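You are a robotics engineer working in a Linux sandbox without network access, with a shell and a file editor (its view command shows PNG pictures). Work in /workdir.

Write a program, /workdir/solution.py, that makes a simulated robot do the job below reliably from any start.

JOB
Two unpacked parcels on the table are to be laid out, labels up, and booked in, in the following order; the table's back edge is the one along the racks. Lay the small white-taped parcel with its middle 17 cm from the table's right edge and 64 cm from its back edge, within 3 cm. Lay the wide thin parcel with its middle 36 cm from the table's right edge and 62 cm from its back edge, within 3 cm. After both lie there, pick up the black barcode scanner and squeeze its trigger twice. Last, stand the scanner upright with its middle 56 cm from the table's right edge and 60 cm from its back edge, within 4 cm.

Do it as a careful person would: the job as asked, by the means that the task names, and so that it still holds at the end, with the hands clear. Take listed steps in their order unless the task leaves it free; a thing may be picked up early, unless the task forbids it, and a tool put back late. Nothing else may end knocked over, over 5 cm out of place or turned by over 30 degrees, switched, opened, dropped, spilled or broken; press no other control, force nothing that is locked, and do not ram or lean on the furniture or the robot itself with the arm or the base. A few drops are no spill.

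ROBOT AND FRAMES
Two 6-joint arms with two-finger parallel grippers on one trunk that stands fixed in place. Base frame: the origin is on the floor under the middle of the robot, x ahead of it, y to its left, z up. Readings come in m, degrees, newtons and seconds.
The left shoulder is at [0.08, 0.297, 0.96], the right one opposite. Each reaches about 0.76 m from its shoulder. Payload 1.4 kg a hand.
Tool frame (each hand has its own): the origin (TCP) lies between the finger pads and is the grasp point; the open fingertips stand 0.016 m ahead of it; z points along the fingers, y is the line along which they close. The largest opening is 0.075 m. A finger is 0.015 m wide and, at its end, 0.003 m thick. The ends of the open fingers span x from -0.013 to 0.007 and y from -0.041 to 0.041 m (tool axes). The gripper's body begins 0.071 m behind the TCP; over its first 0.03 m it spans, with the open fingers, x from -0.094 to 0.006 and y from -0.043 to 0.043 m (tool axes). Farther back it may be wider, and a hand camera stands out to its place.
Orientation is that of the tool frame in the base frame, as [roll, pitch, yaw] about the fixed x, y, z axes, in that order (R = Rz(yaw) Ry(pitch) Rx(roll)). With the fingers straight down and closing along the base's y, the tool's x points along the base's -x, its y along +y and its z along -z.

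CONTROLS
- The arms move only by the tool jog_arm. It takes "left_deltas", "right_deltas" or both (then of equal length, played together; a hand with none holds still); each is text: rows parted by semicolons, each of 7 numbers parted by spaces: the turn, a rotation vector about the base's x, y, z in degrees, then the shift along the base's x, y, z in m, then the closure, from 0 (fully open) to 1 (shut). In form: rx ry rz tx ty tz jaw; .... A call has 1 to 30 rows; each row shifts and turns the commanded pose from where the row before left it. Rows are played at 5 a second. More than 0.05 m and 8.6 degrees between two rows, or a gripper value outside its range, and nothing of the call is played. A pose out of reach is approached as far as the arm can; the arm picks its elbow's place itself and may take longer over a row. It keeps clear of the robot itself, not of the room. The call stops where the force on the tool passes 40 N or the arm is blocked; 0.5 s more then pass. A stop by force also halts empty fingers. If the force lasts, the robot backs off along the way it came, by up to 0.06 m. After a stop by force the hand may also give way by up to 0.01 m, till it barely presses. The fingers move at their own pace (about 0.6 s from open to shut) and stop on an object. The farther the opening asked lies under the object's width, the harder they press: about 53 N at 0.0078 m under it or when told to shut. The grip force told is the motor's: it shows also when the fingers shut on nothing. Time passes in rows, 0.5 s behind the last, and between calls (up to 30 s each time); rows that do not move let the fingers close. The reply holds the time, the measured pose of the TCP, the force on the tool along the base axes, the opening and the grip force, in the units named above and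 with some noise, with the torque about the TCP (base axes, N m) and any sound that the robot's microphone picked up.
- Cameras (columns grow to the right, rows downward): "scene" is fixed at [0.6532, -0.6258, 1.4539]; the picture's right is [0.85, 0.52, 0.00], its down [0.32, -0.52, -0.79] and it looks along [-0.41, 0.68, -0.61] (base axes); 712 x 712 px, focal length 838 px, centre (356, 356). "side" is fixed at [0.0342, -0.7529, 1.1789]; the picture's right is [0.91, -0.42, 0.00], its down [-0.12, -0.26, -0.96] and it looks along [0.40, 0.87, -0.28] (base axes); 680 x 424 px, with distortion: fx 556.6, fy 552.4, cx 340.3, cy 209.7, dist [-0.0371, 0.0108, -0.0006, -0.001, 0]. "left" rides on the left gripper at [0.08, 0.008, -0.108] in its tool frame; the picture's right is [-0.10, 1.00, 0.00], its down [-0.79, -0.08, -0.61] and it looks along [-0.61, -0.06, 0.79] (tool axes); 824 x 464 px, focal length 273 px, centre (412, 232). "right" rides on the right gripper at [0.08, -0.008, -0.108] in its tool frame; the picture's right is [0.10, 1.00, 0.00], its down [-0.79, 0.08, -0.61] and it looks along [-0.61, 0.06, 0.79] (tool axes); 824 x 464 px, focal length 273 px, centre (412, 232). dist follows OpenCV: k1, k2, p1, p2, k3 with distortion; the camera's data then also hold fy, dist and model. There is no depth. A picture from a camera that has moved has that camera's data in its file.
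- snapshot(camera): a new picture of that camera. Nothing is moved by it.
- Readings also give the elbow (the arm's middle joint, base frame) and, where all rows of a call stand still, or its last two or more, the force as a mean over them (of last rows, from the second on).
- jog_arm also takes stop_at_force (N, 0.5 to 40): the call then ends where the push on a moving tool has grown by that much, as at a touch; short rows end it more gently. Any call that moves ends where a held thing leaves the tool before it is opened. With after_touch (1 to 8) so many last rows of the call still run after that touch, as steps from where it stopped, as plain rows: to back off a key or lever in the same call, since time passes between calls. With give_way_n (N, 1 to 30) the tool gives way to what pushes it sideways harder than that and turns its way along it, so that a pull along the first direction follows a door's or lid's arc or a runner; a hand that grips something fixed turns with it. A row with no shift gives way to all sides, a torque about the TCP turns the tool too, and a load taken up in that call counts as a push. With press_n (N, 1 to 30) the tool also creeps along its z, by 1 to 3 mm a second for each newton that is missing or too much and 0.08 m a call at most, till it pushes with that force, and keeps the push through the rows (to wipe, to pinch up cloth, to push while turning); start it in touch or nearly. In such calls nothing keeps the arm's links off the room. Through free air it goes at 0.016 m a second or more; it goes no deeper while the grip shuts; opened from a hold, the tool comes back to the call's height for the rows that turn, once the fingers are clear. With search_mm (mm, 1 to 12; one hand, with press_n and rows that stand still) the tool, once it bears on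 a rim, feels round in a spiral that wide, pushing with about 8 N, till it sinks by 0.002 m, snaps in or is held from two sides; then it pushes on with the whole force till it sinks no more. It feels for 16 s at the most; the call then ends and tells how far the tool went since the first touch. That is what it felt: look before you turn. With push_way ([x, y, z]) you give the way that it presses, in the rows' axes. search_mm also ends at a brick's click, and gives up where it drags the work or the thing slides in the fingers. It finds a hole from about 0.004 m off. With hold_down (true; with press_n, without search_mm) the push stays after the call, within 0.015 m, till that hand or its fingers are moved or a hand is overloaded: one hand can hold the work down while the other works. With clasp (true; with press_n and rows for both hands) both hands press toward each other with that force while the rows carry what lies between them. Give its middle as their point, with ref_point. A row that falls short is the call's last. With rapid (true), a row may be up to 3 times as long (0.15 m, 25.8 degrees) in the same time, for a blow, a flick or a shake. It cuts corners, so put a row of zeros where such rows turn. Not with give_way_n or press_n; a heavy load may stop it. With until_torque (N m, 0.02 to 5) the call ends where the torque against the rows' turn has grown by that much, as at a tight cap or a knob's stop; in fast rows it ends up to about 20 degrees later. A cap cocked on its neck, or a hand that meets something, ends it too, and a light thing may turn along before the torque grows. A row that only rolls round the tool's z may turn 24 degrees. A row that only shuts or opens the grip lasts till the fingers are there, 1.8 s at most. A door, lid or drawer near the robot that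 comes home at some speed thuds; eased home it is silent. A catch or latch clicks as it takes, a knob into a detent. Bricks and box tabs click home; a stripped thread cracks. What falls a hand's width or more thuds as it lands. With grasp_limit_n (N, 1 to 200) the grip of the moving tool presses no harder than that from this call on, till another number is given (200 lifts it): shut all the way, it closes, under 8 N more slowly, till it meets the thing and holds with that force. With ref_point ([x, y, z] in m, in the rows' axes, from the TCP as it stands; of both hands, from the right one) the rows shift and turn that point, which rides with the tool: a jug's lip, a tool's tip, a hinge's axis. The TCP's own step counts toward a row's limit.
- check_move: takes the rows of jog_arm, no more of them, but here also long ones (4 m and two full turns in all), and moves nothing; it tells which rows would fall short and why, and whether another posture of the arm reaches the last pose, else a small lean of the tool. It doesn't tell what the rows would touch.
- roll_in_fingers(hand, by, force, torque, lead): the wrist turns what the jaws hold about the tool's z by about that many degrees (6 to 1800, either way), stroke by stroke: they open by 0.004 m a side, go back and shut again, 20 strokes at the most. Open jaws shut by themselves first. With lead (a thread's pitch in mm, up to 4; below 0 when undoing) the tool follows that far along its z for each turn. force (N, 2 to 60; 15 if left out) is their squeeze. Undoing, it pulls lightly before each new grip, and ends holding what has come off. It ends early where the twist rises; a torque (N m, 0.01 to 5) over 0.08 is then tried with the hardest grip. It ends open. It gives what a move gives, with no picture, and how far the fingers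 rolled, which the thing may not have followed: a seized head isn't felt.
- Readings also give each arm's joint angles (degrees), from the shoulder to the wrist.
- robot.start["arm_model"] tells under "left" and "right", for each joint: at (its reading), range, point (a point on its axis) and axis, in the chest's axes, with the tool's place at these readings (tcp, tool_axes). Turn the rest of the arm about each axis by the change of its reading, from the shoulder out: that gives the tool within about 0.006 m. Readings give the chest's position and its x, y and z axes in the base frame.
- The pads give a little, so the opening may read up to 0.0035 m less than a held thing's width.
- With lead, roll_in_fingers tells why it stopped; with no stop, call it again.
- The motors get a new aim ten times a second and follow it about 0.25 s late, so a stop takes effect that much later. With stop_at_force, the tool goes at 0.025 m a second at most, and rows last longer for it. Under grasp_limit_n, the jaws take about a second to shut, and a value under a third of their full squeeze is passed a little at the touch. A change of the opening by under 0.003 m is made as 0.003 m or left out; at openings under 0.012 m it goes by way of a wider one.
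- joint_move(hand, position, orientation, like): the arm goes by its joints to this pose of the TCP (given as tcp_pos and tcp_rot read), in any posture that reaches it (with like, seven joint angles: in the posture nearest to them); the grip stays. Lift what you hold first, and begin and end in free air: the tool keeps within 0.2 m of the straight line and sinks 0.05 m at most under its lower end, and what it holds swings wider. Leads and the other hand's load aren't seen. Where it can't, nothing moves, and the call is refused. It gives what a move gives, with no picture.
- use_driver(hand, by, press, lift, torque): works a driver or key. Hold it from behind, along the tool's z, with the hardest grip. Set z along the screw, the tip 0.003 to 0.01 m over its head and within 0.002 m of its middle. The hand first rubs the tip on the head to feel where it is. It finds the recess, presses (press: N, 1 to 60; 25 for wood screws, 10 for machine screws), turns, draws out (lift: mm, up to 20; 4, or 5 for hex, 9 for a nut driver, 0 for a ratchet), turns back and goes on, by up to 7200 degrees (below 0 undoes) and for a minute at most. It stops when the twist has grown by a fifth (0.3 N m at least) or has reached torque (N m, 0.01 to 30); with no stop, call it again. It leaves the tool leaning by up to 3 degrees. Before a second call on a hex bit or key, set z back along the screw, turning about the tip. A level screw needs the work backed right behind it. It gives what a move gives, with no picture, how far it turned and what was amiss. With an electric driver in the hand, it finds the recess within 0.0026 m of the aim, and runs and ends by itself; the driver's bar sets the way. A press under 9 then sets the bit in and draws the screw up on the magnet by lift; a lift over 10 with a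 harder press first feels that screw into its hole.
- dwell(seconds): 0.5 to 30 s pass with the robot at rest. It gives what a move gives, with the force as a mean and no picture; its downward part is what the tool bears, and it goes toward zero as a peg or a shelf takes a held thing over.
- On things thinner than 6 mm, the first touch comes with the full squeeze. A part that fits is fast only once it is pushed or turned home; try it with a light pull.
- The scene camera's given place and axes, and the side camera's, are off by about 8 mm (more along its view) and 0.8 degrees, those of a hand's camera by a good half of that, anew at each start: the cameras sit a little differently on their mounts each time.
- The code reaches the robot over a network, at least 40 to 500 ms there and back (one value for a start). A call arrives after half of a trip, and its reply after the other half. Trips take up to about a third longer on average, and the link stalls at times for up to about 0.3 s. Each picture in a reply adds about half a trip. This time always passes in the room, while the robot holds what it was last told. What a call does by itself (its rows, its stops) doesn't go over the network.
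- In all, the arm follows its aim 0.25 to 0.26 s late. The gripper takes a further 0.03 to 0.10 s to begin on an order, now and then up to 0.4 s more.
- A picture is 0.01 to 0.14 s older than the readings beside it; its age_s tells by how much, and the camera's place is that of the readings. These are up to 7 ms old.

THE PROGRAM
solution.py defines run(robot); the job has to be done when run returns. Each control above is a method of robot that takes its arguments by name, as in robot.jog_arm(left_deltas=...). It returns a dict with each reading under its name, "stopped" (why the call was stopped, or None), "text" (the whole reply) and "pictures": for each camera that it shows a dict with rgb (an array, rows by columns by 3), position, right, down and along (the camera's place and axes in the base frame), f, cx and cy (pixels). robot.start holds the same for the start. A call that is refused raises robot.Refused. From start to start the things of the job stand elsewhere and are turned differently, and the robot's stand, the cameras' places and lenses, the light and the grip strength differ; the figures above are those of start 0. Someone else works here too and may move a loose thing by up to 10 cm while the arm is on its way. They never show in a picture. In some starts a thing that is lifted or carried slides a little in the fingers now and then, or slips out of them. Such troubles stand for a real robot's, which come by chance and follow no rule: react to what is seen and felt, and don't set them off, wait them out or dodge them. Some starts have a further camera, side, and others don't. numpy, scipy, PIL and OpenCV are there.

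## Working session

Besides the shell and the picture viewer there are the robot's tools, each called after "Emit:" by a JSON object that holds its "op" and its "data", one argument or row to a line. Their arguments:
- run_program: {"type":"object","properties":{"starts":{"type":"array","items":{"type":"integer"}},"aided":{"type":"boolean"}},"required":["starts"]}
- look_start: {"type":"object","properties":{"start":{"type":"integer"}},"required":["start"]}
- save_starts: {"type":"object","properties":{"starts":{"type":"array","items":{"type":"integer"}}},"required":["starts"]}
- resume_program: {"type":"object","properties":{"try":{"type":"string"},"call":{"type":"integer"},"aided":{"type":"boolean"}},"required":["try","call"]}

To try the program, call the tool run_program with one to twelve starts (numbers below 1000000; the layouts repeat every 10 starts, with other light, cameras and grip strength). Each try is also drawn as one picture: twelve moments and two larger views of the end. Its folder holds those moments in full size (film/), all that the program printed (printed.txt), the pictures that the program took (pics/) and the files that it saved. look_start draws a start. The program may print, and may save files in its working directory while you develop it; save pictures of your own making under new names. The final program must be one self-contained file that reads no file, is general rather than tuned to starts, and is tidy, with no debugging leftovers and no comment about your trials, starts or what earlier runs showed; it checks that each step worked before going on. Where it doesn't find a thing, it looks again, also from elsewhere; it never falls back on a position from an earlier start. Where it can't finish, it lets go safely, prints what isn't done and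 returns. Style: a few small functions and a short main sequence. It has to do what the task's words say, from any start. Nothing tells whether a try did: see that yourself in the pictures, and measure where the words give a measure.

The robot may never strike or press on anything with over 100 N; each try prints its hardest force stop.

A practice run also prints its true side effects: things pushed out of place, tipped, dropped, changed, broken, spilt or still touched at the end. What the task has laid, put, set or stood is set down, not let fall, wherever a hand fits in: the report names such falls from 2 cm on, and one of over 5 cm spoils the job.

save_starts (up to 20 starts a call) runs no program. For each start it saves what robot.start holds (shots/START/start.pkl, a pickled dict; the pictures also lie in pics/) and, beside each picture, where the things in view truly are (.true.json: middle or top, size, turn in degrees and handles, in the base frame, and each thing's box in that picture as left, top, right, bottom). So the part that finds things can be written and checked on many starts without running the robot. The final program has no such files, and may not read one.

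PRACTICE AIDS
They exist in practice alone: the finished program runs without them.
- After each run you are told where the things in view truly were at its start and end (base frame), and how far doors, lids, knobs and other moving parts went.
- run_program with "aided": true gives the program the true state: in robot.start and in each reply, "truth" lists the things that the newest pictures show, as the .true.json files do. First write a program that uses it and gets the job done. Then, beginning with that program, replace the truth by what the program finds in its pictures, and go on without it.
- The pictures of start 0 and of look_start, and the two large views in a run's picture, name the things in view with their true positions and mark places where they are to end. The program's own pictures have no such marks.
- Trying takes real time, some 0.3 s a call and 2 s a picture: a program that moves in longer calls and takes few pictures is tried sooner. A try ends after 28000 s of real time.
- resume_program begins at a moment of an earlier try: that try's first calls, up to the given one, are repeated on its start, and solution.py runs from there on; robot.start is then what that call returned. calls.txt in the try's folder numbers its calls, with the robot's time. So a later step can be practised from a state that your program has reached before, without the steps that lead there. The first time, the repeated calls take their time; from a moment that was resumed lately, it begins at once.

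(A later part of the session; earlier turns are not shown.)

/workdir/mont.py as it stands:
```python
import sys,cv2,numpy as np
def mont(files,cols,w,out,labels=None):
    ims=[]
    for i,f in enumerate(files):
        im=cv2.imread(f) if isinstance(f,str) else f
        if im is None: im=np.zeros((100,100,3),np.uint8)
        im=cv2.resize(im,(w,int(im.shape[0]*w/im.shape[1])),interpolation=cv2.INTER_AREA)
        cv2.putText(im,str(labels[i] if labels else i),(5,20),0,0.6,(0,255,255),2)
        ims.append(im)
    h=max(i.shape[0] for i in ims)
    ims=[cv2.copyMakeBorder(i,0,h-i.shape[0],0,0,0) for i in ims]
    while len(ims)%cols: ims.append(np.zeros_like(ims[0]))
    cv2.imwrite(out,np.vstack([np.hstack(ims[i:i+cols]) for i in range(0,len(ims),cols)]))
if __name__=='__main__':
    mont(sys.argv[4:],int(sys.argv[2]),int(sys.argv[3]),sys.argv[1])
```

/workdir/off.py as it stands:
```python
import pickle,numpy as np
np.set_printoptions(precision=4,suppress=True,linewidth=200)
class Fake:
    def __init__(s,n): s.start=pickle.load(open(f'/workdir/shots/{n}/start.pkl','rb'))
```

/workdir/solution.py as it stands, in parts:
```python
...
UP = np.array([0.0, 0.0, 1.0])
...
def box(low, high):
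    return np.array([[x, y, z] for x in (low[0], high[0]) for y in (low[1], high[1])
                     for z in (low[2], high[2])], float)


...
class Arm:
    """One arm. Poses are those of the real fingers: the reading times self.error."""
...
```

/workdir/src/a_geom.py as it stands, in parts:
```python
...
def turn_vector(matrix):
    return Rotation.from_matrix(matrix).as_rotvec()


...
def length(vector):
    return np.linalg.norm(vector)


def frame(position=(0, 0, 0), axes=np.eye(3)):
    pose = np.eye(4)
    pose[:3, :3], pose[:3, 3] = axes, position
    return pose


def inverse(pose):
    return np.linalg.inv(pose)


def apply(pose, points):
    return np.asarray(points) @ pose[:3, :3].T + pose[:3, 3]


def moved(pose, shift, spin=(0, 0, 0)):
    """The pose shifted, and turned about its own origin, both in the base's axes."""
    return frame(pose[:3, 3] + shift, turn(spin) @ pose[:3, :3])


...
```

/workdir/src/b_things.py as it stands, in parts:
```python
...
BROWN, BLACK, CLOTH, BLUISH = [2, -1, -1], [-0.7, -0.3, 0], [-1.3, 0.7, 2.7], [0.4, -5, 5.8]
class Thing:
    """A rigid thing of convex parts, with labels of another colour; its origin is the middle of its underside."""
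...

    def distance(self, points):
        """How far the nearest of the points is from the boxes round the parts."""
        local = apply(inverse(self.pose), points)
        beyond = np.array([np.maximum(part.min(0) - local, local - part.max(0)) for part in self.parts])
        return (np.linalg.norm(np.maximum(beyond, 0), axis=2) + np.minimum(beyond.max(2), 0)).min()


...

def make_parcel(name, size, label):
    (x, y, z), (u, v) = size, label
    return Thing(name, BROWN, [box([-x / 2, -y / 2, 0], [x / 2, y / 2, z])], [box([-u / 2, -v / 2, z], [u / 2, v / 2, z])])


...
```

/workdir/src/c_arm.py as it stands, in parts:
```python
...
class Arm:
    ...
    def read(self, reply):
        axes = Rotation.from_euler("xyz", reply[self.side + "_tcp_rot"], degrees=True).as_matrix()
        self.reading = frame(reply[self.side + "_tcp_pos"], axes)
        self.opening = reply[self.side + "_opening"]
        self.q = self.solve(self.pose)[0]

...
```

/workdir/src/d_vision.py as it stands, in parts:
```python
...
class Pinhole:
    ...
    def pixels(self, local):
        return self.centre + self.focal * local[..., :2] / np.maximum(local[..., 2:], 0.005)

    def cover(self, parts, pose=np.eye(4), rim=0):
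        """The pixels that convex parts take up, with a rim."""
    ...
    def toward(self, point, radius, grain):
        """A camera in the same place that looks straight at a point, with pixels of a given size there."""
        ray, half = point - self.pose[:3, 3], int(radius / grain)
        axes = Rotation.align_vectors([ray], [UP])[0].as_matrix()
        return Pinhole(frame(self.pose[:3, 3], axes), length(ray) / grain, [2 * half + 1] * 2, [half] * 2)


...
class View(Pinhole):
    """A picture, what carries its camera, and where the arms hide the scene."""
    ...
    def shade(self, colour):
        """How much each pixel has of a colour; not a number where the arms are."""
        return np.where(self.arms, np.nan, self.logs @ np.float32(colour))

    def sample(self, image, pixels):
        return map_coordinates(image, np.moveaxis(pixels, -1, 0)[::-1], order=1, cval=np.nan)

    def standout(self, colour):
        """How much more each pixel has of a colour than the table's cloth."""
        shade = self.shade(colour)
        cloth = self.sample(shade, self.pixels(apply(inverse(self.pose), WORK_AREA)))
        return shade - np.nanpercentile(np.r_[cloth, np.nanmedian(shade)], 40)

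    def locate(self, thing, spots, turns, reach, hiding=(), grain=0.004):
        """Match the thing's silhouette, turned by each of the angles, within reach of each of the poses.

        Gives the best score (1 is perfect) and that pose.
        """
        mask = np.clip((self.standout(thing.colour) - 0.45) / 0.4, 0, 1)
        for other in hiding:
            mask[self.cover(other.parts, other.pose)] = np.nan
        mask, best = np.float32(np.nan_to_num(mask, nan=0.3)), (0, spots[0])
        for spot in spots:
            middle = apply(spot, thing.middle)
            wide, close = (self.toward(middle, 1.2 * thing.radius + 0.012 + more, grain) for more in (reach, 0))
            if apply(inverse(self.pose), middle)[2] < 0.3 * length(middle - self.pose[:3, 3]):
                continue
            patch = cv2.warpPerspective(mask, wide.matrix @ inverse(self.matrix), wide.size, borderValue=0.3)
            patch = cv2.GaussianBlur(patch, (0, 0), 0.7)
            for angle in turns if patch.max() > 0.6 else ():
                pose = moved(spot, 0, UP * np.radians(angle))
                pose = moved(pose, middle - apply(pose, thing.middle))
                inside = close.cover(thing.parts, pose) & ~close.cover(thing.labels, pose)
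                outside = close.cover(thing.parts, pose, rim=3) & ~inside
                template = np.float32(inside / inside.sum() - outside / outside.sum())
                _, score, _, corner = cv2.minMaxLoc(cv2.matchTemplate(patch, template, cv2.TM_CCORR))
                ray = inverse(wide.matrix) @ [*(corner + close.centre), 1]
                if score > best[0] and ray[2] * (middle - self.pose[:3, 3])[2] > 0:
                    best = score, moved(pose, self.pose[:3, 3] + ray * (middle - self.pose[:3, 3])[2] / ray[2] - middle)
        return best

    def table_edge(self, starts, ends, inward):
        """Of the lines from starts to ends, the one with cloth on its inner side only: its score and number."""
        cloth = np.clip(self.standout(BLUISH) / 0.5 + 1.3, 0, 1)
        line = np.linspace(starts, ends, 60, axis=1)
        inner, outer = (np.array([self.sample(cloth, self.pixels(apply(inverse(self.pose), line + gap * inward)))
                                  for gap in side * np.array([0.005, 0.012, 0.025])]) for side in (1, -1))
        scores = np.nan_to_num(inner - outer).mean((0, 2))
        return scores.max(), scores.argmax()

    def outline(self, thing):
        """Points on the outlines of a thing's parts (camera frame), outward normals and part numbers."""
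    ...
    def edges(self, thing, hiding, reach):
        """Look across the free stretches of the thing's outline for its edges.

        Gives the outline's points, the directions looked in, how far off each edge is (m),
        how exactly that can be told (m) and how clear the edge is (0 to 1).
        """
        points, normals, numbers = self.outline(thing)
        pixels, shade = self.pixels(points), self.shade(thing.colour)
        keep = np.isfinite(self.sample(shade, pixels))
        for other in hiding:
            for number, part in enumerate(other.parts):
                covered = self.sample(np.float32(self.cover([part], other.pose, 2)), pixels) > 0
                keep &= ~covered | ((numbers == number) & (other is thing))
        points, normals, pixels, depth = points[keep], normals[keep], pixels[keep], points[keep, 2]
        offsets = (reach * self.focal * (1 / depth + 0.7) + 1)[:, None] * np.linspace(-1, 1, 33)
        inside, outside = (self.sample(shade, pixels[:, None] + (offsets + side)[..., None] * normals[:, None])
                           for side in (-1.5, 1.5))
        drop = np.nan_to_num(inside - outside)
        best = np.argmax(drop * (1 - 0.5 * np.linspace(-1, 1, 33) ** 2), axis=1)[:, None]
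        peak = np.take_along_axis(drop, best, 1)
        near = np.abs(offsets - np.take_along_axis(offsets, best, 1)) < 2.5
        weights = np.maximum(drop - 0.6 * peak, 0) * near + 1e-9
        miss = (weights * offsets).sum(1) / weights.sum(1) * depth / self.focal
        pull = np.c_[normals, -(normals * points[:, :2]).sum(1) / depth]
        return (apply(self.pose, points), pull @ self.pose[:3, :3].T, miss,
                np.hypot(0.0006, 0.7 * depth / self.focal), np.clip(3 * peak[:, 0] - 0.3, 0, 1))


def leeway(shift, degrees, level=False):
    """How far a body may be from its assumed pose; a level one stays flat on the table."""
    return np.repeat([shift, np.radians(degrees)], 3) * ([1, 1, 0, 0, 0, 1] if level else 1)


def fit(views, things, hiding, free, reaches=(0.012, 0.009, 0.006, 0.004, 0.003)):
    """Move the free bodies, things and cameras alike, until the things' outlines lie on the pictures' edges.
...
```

```bash
cd /workdir; cat exp4.py; cat runs/008_start3/printed.txt | cut -c1-200 | head -60
```

```text
np.set_printoptions(precision=4,suppress=True,linewidth=200)
def run(robot):
    L=Arm(robot,'left');Rr=Arm(robot,'right');T={}
    L.error=nudge(np.r_[0,0,0,np.radians([0.8,2.6,4.6])])
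    def look(c='scene'):
        rep=robot.snapshot(camera=c);T.update({o['name']:o for o in rep['truth']});return rep
    L.move(tool_pose([0.28,0.48,1.0],0.6,10))
    look()
    def show(n,a,name):
        look();o=T[name];print(n,a.pose[:3,3],'->',o['centre'],o['yaw'],o['tilt'],'open',a.opening)
    for name,arm,tilt,N,d,off in(('slim white-taped parcel',Rr,25,9,[0,-0.17],[0,0.02]),('thin flat parcel',Rr,30,11,[0.1,-0.125],[0,0])):
        o=T[name];s=np.array(o['centre'])+np.r_[off,0];s[2]=o['foot_top_z'][1]+0.016
        az=heading(s+np.r_[d,0]/2-arm.points[0]);arm.jaw=1
        arm.move(tool_pose(s+[0,0,0.08],az,tilt));arm.move(tool_pose(s+[0,0,0.01],az,tilt),within=0.002)
        F=np.array([0,0,-N]);q=arm.solve(tool_pose(s,az,tilt),arm.q)
        rep=arm.follow([q]*6,[F*k/6 for k in range(1,7)]);show('press',arm,name);print(rep['right_contact_force'])
        p0=arm.pose;u=np.r_[d,0]/np.linalg.norm(d);F2=F+u*0.55*(N+1.5)
        rep=arm.follow([arm.q]*4,[F+(F2-F)*k/4 for k in range(1,5)]);show('load',arm,name)
        for k in range(1,5):
            path=arm.line(shifted(p0,np.r_[d,0]*k/4),0.012);rep=arm.follow(path,[F2]*len(path));show('drag',arm,name)
            print('   ',rep['right_contact_force'],(arm.pose[:3,3]-shifted(p0,np.r_[d,0]*k/4)[:3,3])*1000)
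        arm.follow([arm.q]*8,[F2*(1-k/8)*[1-k/8,1-k/8,1] for k in range(1,9)]);show('unload',arm,name)
        arm.move(shifted(arm.pose,[0,0,0.06]));show('lift',arm,name)
    Rr.move(tool_pose([0.3,-0.3,0.98],0,10))
    name='barcode scanner';c=np.array(T[name]['centre'])
    for tilt,h in((82,0.087),(72,0.075),(64,0.06)):
        c[2]=0.75+h;az=heading(c-L.points[0])-0.4;u=np.array([np.cos(az),np.sin(az),0])
        try:
            L.move(tool_pose(c-0.09*u+[0,0,0.08],az,60));L.move(tool_pose(c-0.06*u,az,tilt),within=0.002);look('left')
            for back in(0.04,0.025,0.015,0.005,0,-0.005):
                L.move(tool_pose(c-back*u,az,tilt),0.01,0.002);show(f'{tilt} {back}',L,name)
                if T[name]['tilt']>2: break
            look('left');look('side')
            L.move(tool_pose(c-0.06*u,az,tilt),0.01)
        except Trouble as e: print(tilt,e)
press [ 0.5477 -0.0523  0.823 ] -> [0.548, -0.072, 0.777] 0.0 0 open 0.0
[-5.6, -2.4, 11.0]
load [ 0.5473 -0.0557  0.8225] -> [0.548, -0.072, 0.777] 0.0 0 open 0.0
drag [ 0.5484 -0.0917  0.8233] -> [0.549, -0.105, 0.777] 0.0 0 open 0.0
    [5.2, 8.8, 9.6] [0.7 3.1 0.3]
drag [ 0.5485 -0.1387  0.823 ] -> [0.548, -0.146, 0.777] -1.0 0 open 0.0
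    [4.9, 7.2, 9.2] [ 0.8 -1.4  0. ]
drag [ 0.5486 -0.1772  0.8231] -> [0.548, -0.18, 0.777] -1.0 0 open 0.0
    [3.6, 7.8, 10.2] [0.9 2.6 0.1]
drag [ 0.5482 -0.2239  0.823 ] -> [0.547, -0.224, 0.777] -2.0 0 open 0.0
    [4.4, 6.3, 9.9] [ 0.5 -1.6  0. ]
unload [ 0.5488 -0.2204  0.8265] -> [0.547, -0.224, 0.777] -2.0 0 open 0.0
lift [ 0.5493 -0.2209  0.8849] -> [0.547, -0.224, 0.777] -2.0 0 open 0.0
press [0.4584 0.0682 0.8146] -> [0.46, 0.068, 0.772] 0.0 0 open 0.0
[2.4, 3.1, 14.7]
load [0.4609 0.0642 0.8142] -> [0.46, 0.068, 0.772] 0.0 0 open 0.0
drag [0.485  0.0353 0.815 ] -> [0.478, 0.046, 0.772] 0.0 0 open 0.0
    [-1.0, 7.9, 12.3] [ 1.6  -1.65  0.4 ]
drag [0.5069 0.0087 0.8139] -> [0.496, 0.026, 0.772] -1.0 0 open 0.0
    [-8.3, 2.6, 12.8] [-1.5  3.  -0.7]
drag [ 0.536  -0.0288  0.8139] -> [0.521, -0.006, 0.772] -1.0 0 open 0.0
    [-8.3, 2.3, 10.5] [ 2.6  -3.25 -0.7 ]
drag [ 0.5576 -0.0556  0.8139] -> [0.538, -0.026, 0.772] -1.0 0 open 0.0
    [-2.7, 5.3, 12.8] [-0.8  1.2 -0.7]
unload [ 0.5567 -0.0514  0.8176] -> [0.538, -0.026, 0.772] -1.0 0 open 0.0
lift [ 0.5565 -0.0517  0.8785] -> [0.538, -0.026, 0.772] -1.0 0 open 0.0
82 the left arm cannot reach that far
72 0.04 [0.5209 0.2425 0.8265] -> [0.555, 0.222, 0.846] -178.0 0 open 0.0749
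72 0.025 [0.5335 0.235  0.8247] -> [0.555, 0.222, 0.846] -178.0 0 open 0.0749
72 0.015 [0.5416 0.2295 0.8234] -> [0.558, 0.221, 0.847] -178.0 2 open 0.0749
72 0.005 [0.5509 0.225  0.8249] -> [0.565, 0.221, 0.849] -177.0 6 open 0.0749
64 0.04 [0.5215 0.2421 0.8093] -> [0.556, 0.221, 0.846] -178.0 0 open 0.0749
64 0.025 [0.5339 0.2358 0.8098] -> [0.561, 0.22, 0.847] -178.0 2 open 0.0749
64 0.015 [0.5414 0.2289 0.81  ] -> [0.568, 0.219, 0.849] -178.0 6 open 0.0749
```

```bash
cd /workdir; python3 - <<'E'
import re
s=open('src/b_things.py').read()
s=s.replace('''    def distance(self, points):''','''    def labels_facing(self, pose, eye):
        eye = apply(inverse(pose), eye)
        return [label for label in self.labels if (eye - label.mean(0)) @ (label.mean(0) - self.middle) > 0]

    def distance(self, points):''')
s=s.replace('''def make_parcel(name, size, label):
    (x, y, z), (u, v) = size, label
    return Thing(name, BROWN, [box([-x / 2, -y / 2, 0], [x / 2, y / 2, z])], [box([-u / 2, -v / 2, z], [u / 2, v / 2, z])])
''','''def make_parcel(name, size, label, white_tape=0):
    (x, y, z), (u, v), w = np.array(size) / [2, 2, 1], np.array(label) / 2, white_tape / 2
    tapes = [box([-x, -w, z], [x, w, z]), box([-x, -w, 0], [-x, w, z]), box([x, -w, 0], [x, w, z])] if w else []
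    return Thing(name, BROWN, [box([-x, -y, 0], [x, y, z])], [box([-u, -v, z], [u, v, z])] + tapes)
''')
open('src/b_things.py','w').write(s)

s=open('src/d_vision.py').read()
a=s.index('    def locate(self');b=s.index('    def table_edge')
s=s[:a]+'''    def mask(self, thing, hiding):
        """Two layers: where the picture has the thing's colour, and where nothing known is in the way."""
        share = np.clip((self.standout(thing.colour) - 0.45) / 0.4, 0, 1)
        for other in hiding:
            if other is not thing:
                share[self.cover(other.parts, other.pose)] = np.nan
        return np.float32(np.dstack([np.nan_to_num(share), np.isfinite(share)]))

    def match(self, mask, thing, poses, shifts, grain):
        """For each pose and shift: how much of the silhouette and of a rim round it is coloured, and is in sight."""
        middle, sums = apply(poses[0], thing.middle), np.zeros((len(poses), 4, len(shifts)))
        if apply(inverse(self.pose), middle)[2] < 0.3 * length(middle - self.pose[:3, 3]):
            return sums
        wide, close = (self.toward(middle, 1.2 * thing.radius + 0.012 + more, grain) for more in (length(shifts[0]), 0))
        layers = cv2.split(cv2.GaussianBlur(cv2.warpPerspective(mask, wide.matrix @ inverse(self.matrix), wide.size), (0, 0), 0.7))
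        corners = wide.pixels(apply(inverse(wide.pose), middle + shifts)) - close.centre
        for k, pose in enumerate(poses if layers[0].max() > 0.3 else ()):
            inside = close.cover(thing.parts, pose) & ~close.cover(thing.labels_facing(pose, self.pose[:3, 3]), pose)
            rim = close.cover(thing.parts, pose, rim=3) & ~inside
            sums[k] = [self.sample(cv2.matchTemplate(layer, np.float32(area / area.sum()), cv2.TM_CCORR), corners)
                       for area in (inside, rim) for layer in layers]
        return np.nan_to_num(sums)

'''+s[b:]
s=s.replace('''        keep = np.isfinite(self.sample(shade, pixels))
''','''        labels = self.cover(thing.labels_facing(thing.pose, self.pose[:3, 3]), thing.pose, 1)
        keep = np.isfinite(self.sample(shade, pixels)) & (self.sample(np.float32(labels), pixels) < 0.5)
''')
s=s.replace('''def leeway(''','''def locate(views, thing, spots, turns, reach, hiding, grain=0.004):
    """Match the thing's silhouette, turned by each of the angles, within reach of each of the poses.

    Gives the best score (1 is perfect) and that pose.
    """
    steps = np.arange(-reach, reach + grain / 2, grain)
    shifts, best = np.array([(x, y, 0) for x in steps for y in steps]), (0, spots[0])
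    masks = [view.mask(thing, hiding) for view in views]
    for spot in spots:
        poses = [moved(spot @ frame(thing.middle), 0, UP * np.radians(angle)) @ frame(-thing.middle) for angle in turns]
        sums = sum(view.match(mask, thing, poses, shifts, grain) for view, mask in zip(views, masks))
        scores = sums[:, 0] / (sums[:, 1] + 0.2) - sums[:, 2] / (sums[:, 3] + 0.1)
        k, j = np.unravel_index(scores.argmax(), scores.shape)
        if scores[k, j] > best[0]:
            best = scores[k, j], moved(poses[k], shifts[j])
    return best


def leeway(''')
open('src/d_vision.py','w').write(s)
E
cat > dev.py <<'E'
from off import *
import json,time,sys,glob,os
for f in sorted(glob.glob('/workdir/src/[a-d]_*.py')): exec(open(f).read())
def truth(n):
    T={}
    for c in('scene','left','right'):
        for o in json.load(open(f'shots/{n}/pics/000_{c}.true.json'))['things']: T[o['name']]=o
    return T
E
cat > t_fing.py <<'E'
from dev import *
from mont import mont
ims=[];out=[]
for n in range(20):
    r=Fake(n)
    for side in('left','right'):
        arm=Arm(r,side);pic=r.start['pictures'][side];v=View(pic,arm)
        f=Thing('fingers',BLACK,[(FINGER+LEFT*arm.opening/2)*[1,s,1] for s in(-1,1)],spacing=0.001);f.pose=arm.pose
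        sh=fit([v],[f],[f],{f:leeway(0.004,0.5)},(0.008,0.005,0.003,0.002))
        d=inverse(arm.pose)@f.pose;out.append(np.r_[d[:3,3]*1000,np.degrees(turn_vector(d[:3,:3])),sh[f]])
        print(n,side,out[-1].round(2))
        im=cv2.resize(pic['rgb'][:,:,::-1],None,fx=2,fy=2);p,_,_=v.outline(f)
        for u in v.pixels(p): cv2.circle(im,tuple(np.int32((u+.5)*2)),1,(0,0,255),-1)
        ims.append(im[330:730,420:1400])
print(np.mean(out[::2],0),np.mean(out[1::2],0),np.std(out,0))
mont(ims[:8],2,800,'view/fing.png')
E
python3 t_fing.py
```

```text
0 left [-8.24  1.79  3.98  0.79  0.39 -0.42  0.27]
0 right [-10.51  -1.99  -0.6   -0.5   -0.14  -0.22   0.25]
1 left [ 2.67 -3.06 -5.93 -0.16 -0.63 -0.22  0.17]
1 right [-8.78 -0.63  0.84 -1.73  0.92  0.97  0.25]
2 left [-5.81 -0.23 -2.96 -0.91  0.23  0.15  0.19]
2 right [-7.21  0.49 -0.5  -0.93  0.27  0.79  0.25]
3 left [-10.56   0.49   0.09  -1.3    0.1    0.82   0.23]
3 right [-7.38  0.52 -1.69 -0.43 -0.32  0.95  0.26]
4 left [-7.84  2.12  0.7  -0.94 -0.44  0.83  0.23]
4 right [ 1.35 -2.9   4.43 -0.72  0.23  0.53  0.23]
5 left [-6.03 -0.55  3.35 -0.5  -0.24 -0.11  0.21]
5 right [-1.12  2.5  -1.92  0.17 -0.32 -0.61  0.18]
6 left [ 0.37  0.03 -3.58 -0.97  0.17  0.63  0.21]
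6 right [-4.8   0.76 -2.38 -0.07 -0.67  0.75  0.24]
7 left [-5.36  0.71 -1.4  -1.04  0.18  0.28  0.28]
7 right [-6.99 -2.3   0.66  2.54  0.32 -0.9   0.29]
8 left [-2.67 -1.13  0.38 -0.12  0.04  0.13  0.14]
8 right [-2.28 -2.33 -3.37  0.12  0.58 -0.02  0.19]
9 left [-3.03  2.98  0.61 -0.48 -0.48 -0.69  0.25]
9 right [-6.4   2.31  0.37 -1.05 -0.04  0.9   0.28]
10 left [-4.27  1.79 -2.75 -0.42 -0.43  0.35  0.24]
10 right [-7.94 -0.04  1.    0.72 -0.58 -0.83  0.22]
11 left [-5.03 -0.93 -0.91 -1.12 -0.27  0.7   0.21]
11 right [-6.7   2.35  0.19  0.44 -0.24 -0.43  0.17]
12 left [-5.37  0.87 -4.83  0.82  0.88 -0.39  0.22]
12 right [-6.57 -1.11 -2.41 -0.92  0.64  0.48  0.22]
13 left [-10.67  -3.12  -1.14   0.93   0.83  -0.46   0.27]
13 right [-6.46  1.25  0.98 -0.12 -0.32  0.03  0.23]
14 left [-8.7   1.27 -2.23  0.28 -0.27 -0.62  0.22]
14 right [ 0.07 -1.41 -5.63 -0.02 -0.44  0.14  0.26]
15 left [-10.39   0.63   2.29   0.26  -0.44  -0.76   0.27]
15 right [-9.71  3.2   1.26 -1.17 -0.08  1.42  0.3 ]
16 left [-1.05 -0.58 -2.19  2.09  1.21 -1.29  0.28]
16 right [ 6.68 -2.58  1.35  0.3  -0.06 -0.57  0.2 ]
17 left [-5.87  0.63 -0.64  1.89  1.36 -1.1   0.28]
17 right [-2.98 -1.37  1.57  0.45  0.23 -0.3   0.2 ]
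18 left [ 1.2   3.03 -1.21 -0.6  -0.16  0.88  0.19]
18 right [-8.73  3.5  -0.73 -1.58  0.21  1.02  0.26]
19 left [-11.38  -0.4    4.35   0.92  -0.26  -1.65   0.34]
19 right [-8.45  2.05  2.49  0.87  0.25 -0.61  0.21]
[-5.4012  0.3176 -0.7019 -0.0301  0.0889 -0.1477  0.235 ] [-5.2464  0.1136 -0.205  -0.1812  0.0215  0.1751  0.2339] [4.0909 1.8355 2.4728 0.9653 0.494  0.7279 0.0408]
```

View /workdir/view/fing.png

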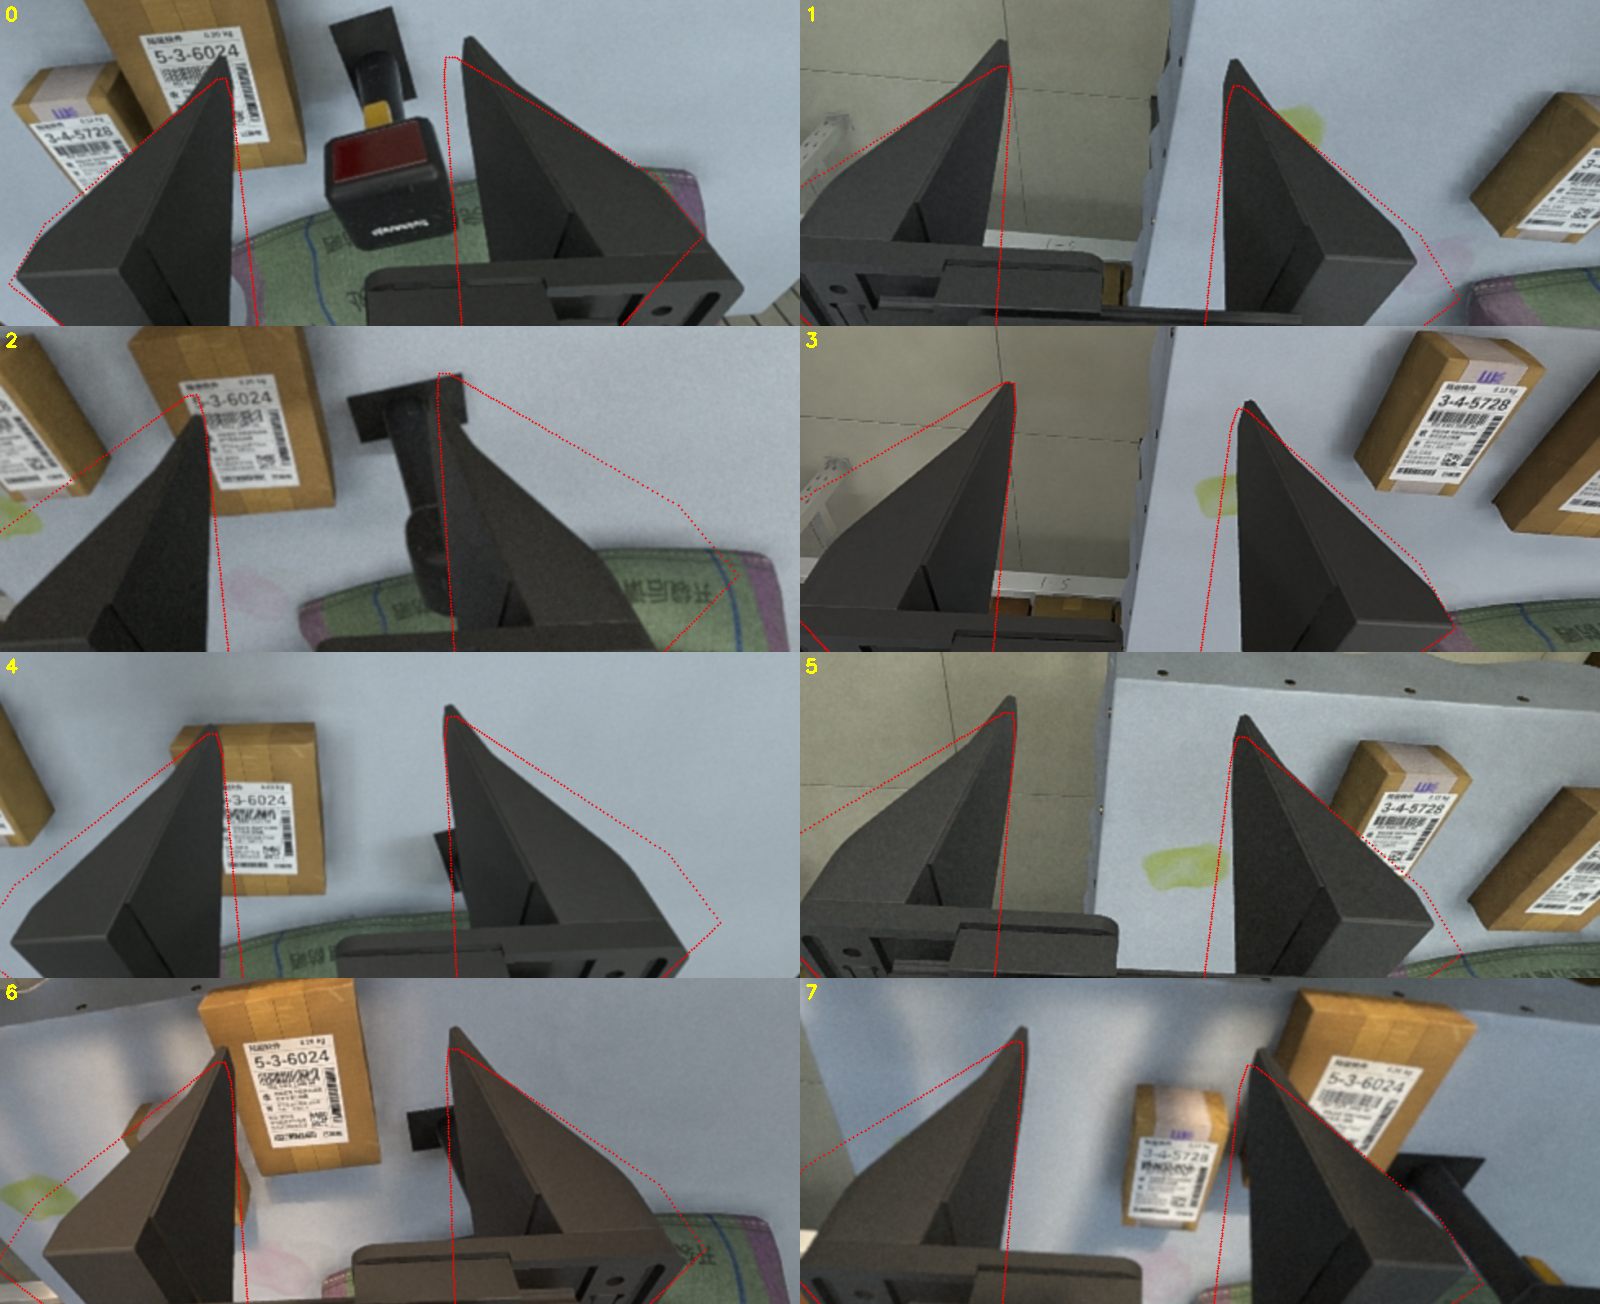

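```bash
cd /workdir; cat > t_fing2.py <<'E'
from dev import *
from mont import mont
A=[];B=[]
zs=np.arange(0.026,-0.04,-0.00025)
for n in range(20):
    r=Fake(n)
    for side in('left','right'):
        arm=Arm(r,side);pic=r.start['pictures'][side];v=View(pic,arm);g=v.logs.mean(2);w=arm.opening/2
        for s in(-1,1):
            ys=np.arange(-0.01,0.04,0.00025);xs=np.arange(0.02,-0.06,-0.00025)
            P=np.stack(np.broadcast_arrays(0.007,s*(w+ys[None]),zs[:,None]),-1);A.append(v.sample(g,v.pixels(apply(inverse(arm.mount),P))))
            P=np.stack(np.broadcast_arrays(xs[None],s*w,zs[:,None]),-1);B.append(v.sample(g,v.pixels(apply(inverse(arm.mount),P))))
def show(A):
    m=np.nanmedian(A,0);m=np.uint8(np.clip((m-3.5)/1.8,0,1)*255);m=cv2.cvtColor(cv2.resize(m,None,fx=3,fy=3),cv2.COLOR_GRAY2BGR)
    m[::60]=(0,160,0);m[:,::60]=(0,160,0);return m
cv2.imwrite('view/fing.png',np.hstack([show(A),show(B)]))
m=np.nanmedian(A,0);m2=np.nanmedian(B,0)
for k in range(0,len(zs),8):
    d=np.where(m[k]<4.55)[0];e=np.where(m2[k]<4.55)[0]
    if len(d): print(f'{zs[k]*1000:.0f} y {ys[d[0]]*1000:.1f} {ys[d[-1]]*1000:.1f}  x {xs[e[0]]*1000:.1f} {xs[e[-1]]*1000:.1f}')
E
python3 t_fing2.py
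```

```text
8 y -0.2 0.3  x 7.5 -16.5
6 y -2.7 1.3  x 8.0 -17.8
4 y -4.0 3.0  x 8.7 -19.8
2 y -4.5 4.5  x 9.2 -21.3
-0 y -5.0 4.8  x 10.2 -21.5
-2 y -5.5 4.5  x 11.0 -24.0
-4 y -6.0 5.0  x 12.5 -24.8
-6 y -6.2 5.8  x 13.0 -25.8
-8 y -6.7 5.8  x 14.0 -26.5
-10 y -7.0 6.3  x 14.5 -30.5
-12 y -7.2 6.8  x 14.5 -31.3
-14 y -8.0 7.3  x 14.7 -31.5
-16 y -8.2 7.5  x 15.5 -38.8
-18 y -8.5 8.8  x 16.2 -39.5
-20 y -9.0 9.0  x 16.2 -43.0
-22 y -9.0 10.8  x 16.7 -42.5
-24 y -9.5 11.5  x 17.2 -43.5
-26 y -9.8 12.3  x 17.5 -59.8
-28 y -10.0 12.8  x 17.8 -59.8
-30 y -10.0 13.5  x 18.5 -59.8
-32 y -10.0 14.8  x 19.0 -59.8
-34 y -10.0 15.5  x 20.0 -59.8
-36 y -10.0 16.5  x 20.0 -59.8
-38 y -10.0 16.8  x 20.0 -59.8
```

View /workdir/view/fing.png

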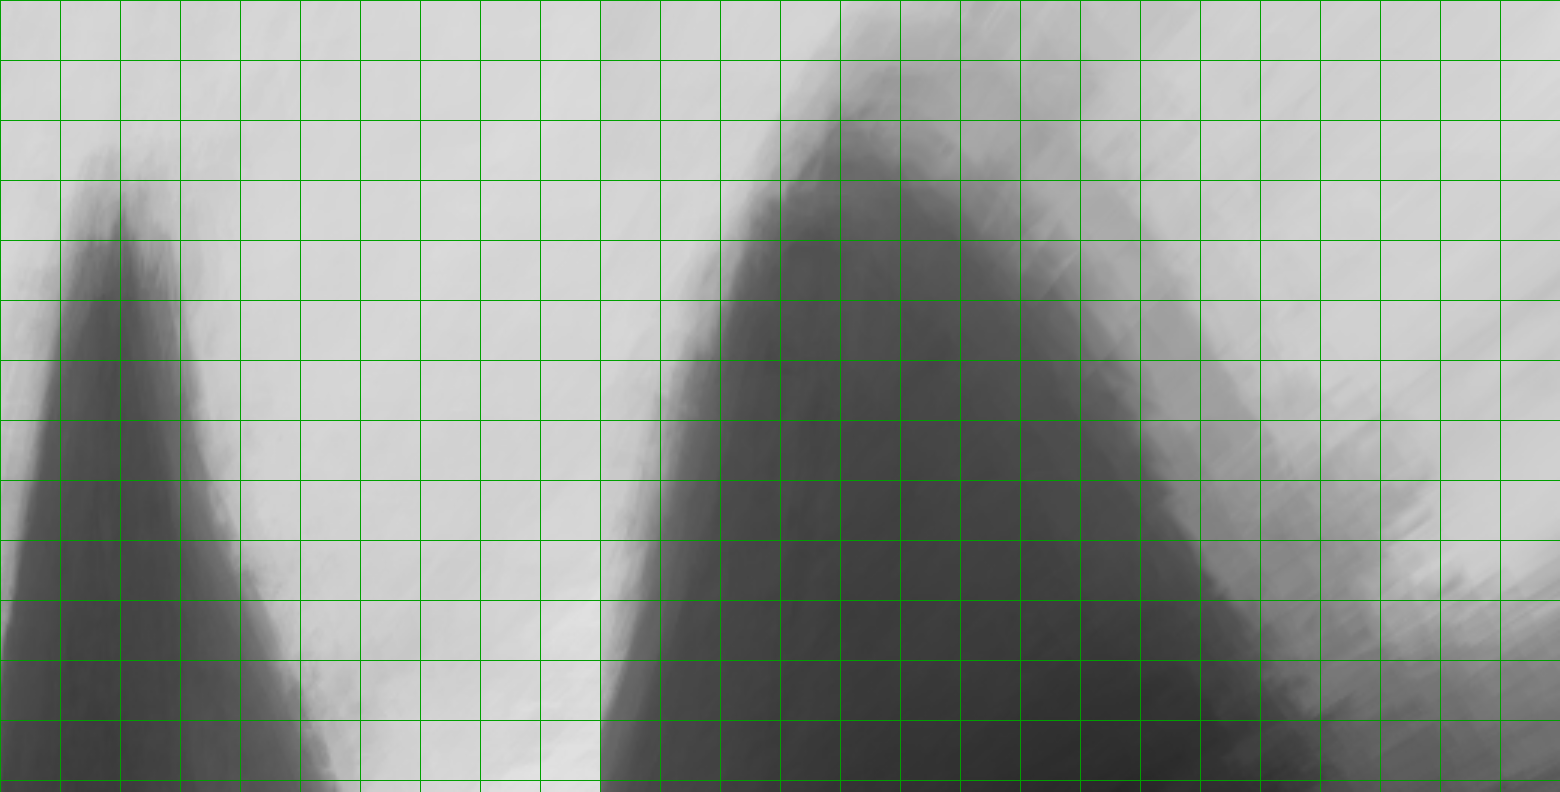

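```bash
cd /workdir; cat > t_fing3.py <<'E'
from dev import *
from mont import mont
from scipy.optimize import minimize
D=[]
for n in range(20):
    r=Fake(n)
    for side in('left','right'):
        arm=Arm(r,side);pic=r.start['pictures'][side];v=View(pic,arm);sh=v.shade(BLACK);v.shade=lambda c,sh=sh:sh
        D.append((arm,v,pic))
def tip(p):
    x1,x2,t,x4,t2,x3,t3=np.array(p)/1000
    return np.array([[x1,0,.016],[x1,t,.016],[x2,0,.016],[x2,t,.016],[x3,0,-.012],[x3,t2,-.012],[x4,0,-.012],[x4,t3,-.012]])
def ev(p,draw=False):
    out=[];ims=[];res=[]
    for arm,v,pic in D:
        f=Thing('fingers',BLACK,[(tip(p)+LEFT*arm.opening/2)*[1,s,1] for s in(-1,1)],spacing=0.001);f.pose=arm.pose
        sh=fit([v],[f],[],{f:leeway(0.004,0.5)},(0.008,0.005,0.003,0.002))
        P,pull,miss,sp,cl=v.edges(f,[],0.002)
        d=inverse(arm.pose)@f.pose;out.append(np.r_[d[:3,3]*1000,np.degrees(turn_vector(d[:3,:3])),sh[f]])
        loc=apply(inverse(f.pose),P);loc[:,1]=abs(loc[:,1])-arm.opening/2
        res.append(np.c_[loc,miss,cl])
        if draw:
            im=cv2.resize(pic['rgb'][:,:,::-1],None,fx=3,fy=3);q,_,_=v.outline(f)
            for u in v.pixels(q): cv2.circle(im,tuple(np.int32((u+.5)*3)),1,(0,0,255),-1)
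            ims.append(im[520:860,880:1680])
    if draw: mont(ims[:10],2,800,'view/fing.png')
    return np.array(out),np.vstack(res)
p=[float(a) for a in sys.argv[1:]]
out,res=ev(p,True);print(out.round(1)[:10]);print(out[::2].mean(0),out[1::2].mean(0),out.std(0))
res=res[res[:,4]>0.8]
for name,sel in(('outer',(res[:,1]>0.001)),('inner',res[:,1]<=0.001)):
    for z0 in np.arange(0.016,-0.013,-0.004):
        k=sel&(abs(res[:,2]-z0)<0.002)
        if k.sum()>5: print(name,f'{z0*1000:.0f}',k.sum(),(np.median(res[k,:4],0)*1000).round(2))
E
python3 t_fing3.py 3 -4 2 -28 6.5 7 3
```

```text
[[ 5.7  5.2 -0.4 -0.1  0.2  0.   0.6]
 [-1.  -3.2  6.3  0.   0.2  0.   0.6]
 [-1.  -2.9 -6.   0.2  0.1 -0.1  0.4]
 [-2.   1.2 -0.6  0.1  0.2 -0.1  0.6]
 [-0.7 -0.1  1.1 -0.1  0.1  0.1  0.6]
 [ 0.8  1.2  4.7  0.   0.2 -0.   0.6]
 [-3.1  2.1  5.4  0.   0.2 -0.1  0.6]
 [ 0.6  2.4  0.5 -0.1  0.1  0.2  0.5]
 [ 1.7  6.9 -2.   0.   0.1 -0.1  0.6]
 [-1.1 -0.3 -5.9 -0.   0.1  0.   0.5]]
[ 1.8621  1.0087 -0.5335 -0.0101  0.1324 -0.0083  0.5777] [ 1.5715 -0.386  -0.7955 -0.0339  0.1447  0.0519  0.6264] [3.4602 3.1875 4.3567 0.085  0.0307 0.0893 0.0709]
outer 16 218 [ 3.12  2.14 15.14  0.81]
outer 12 290 [ 3.66  2.74 11.41  0.79]
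outer 8 297 [4.21 3.37 7.5  0.5 ]
outer 4 303 [4.77 3.99 3.59 0.21]
outer 0 308 [ 5.28  4.56  0.04 -0.1 ]
outer -4 312 [ 5.84  5.19 -3.87 -0.41]
outer -8 309 [ 6.34  5.76 -7.41 -0.71]
outer -12 371 [  6.75   6.35 -12.    -0.86]
inner 16 818 [-1.19  0.   16.   -0.42]
inner 12 377 [-7.29  0.   12.16  0.14]
inner 8 429 [-10.63   0.     8.27   0.18]
inner 4 383 [-14.45   0.     3.81   0.21]
inner 0 369 [-17.7    0.     0.02   0.2 ]
inner -4 369 [-20.95   0.    -3.78   0.06]
inner -8 456 [-24.56   0.    -7.99  -0.16]
inner -12 154 [-27.43   0.   -11.33  -0.3 ]
```

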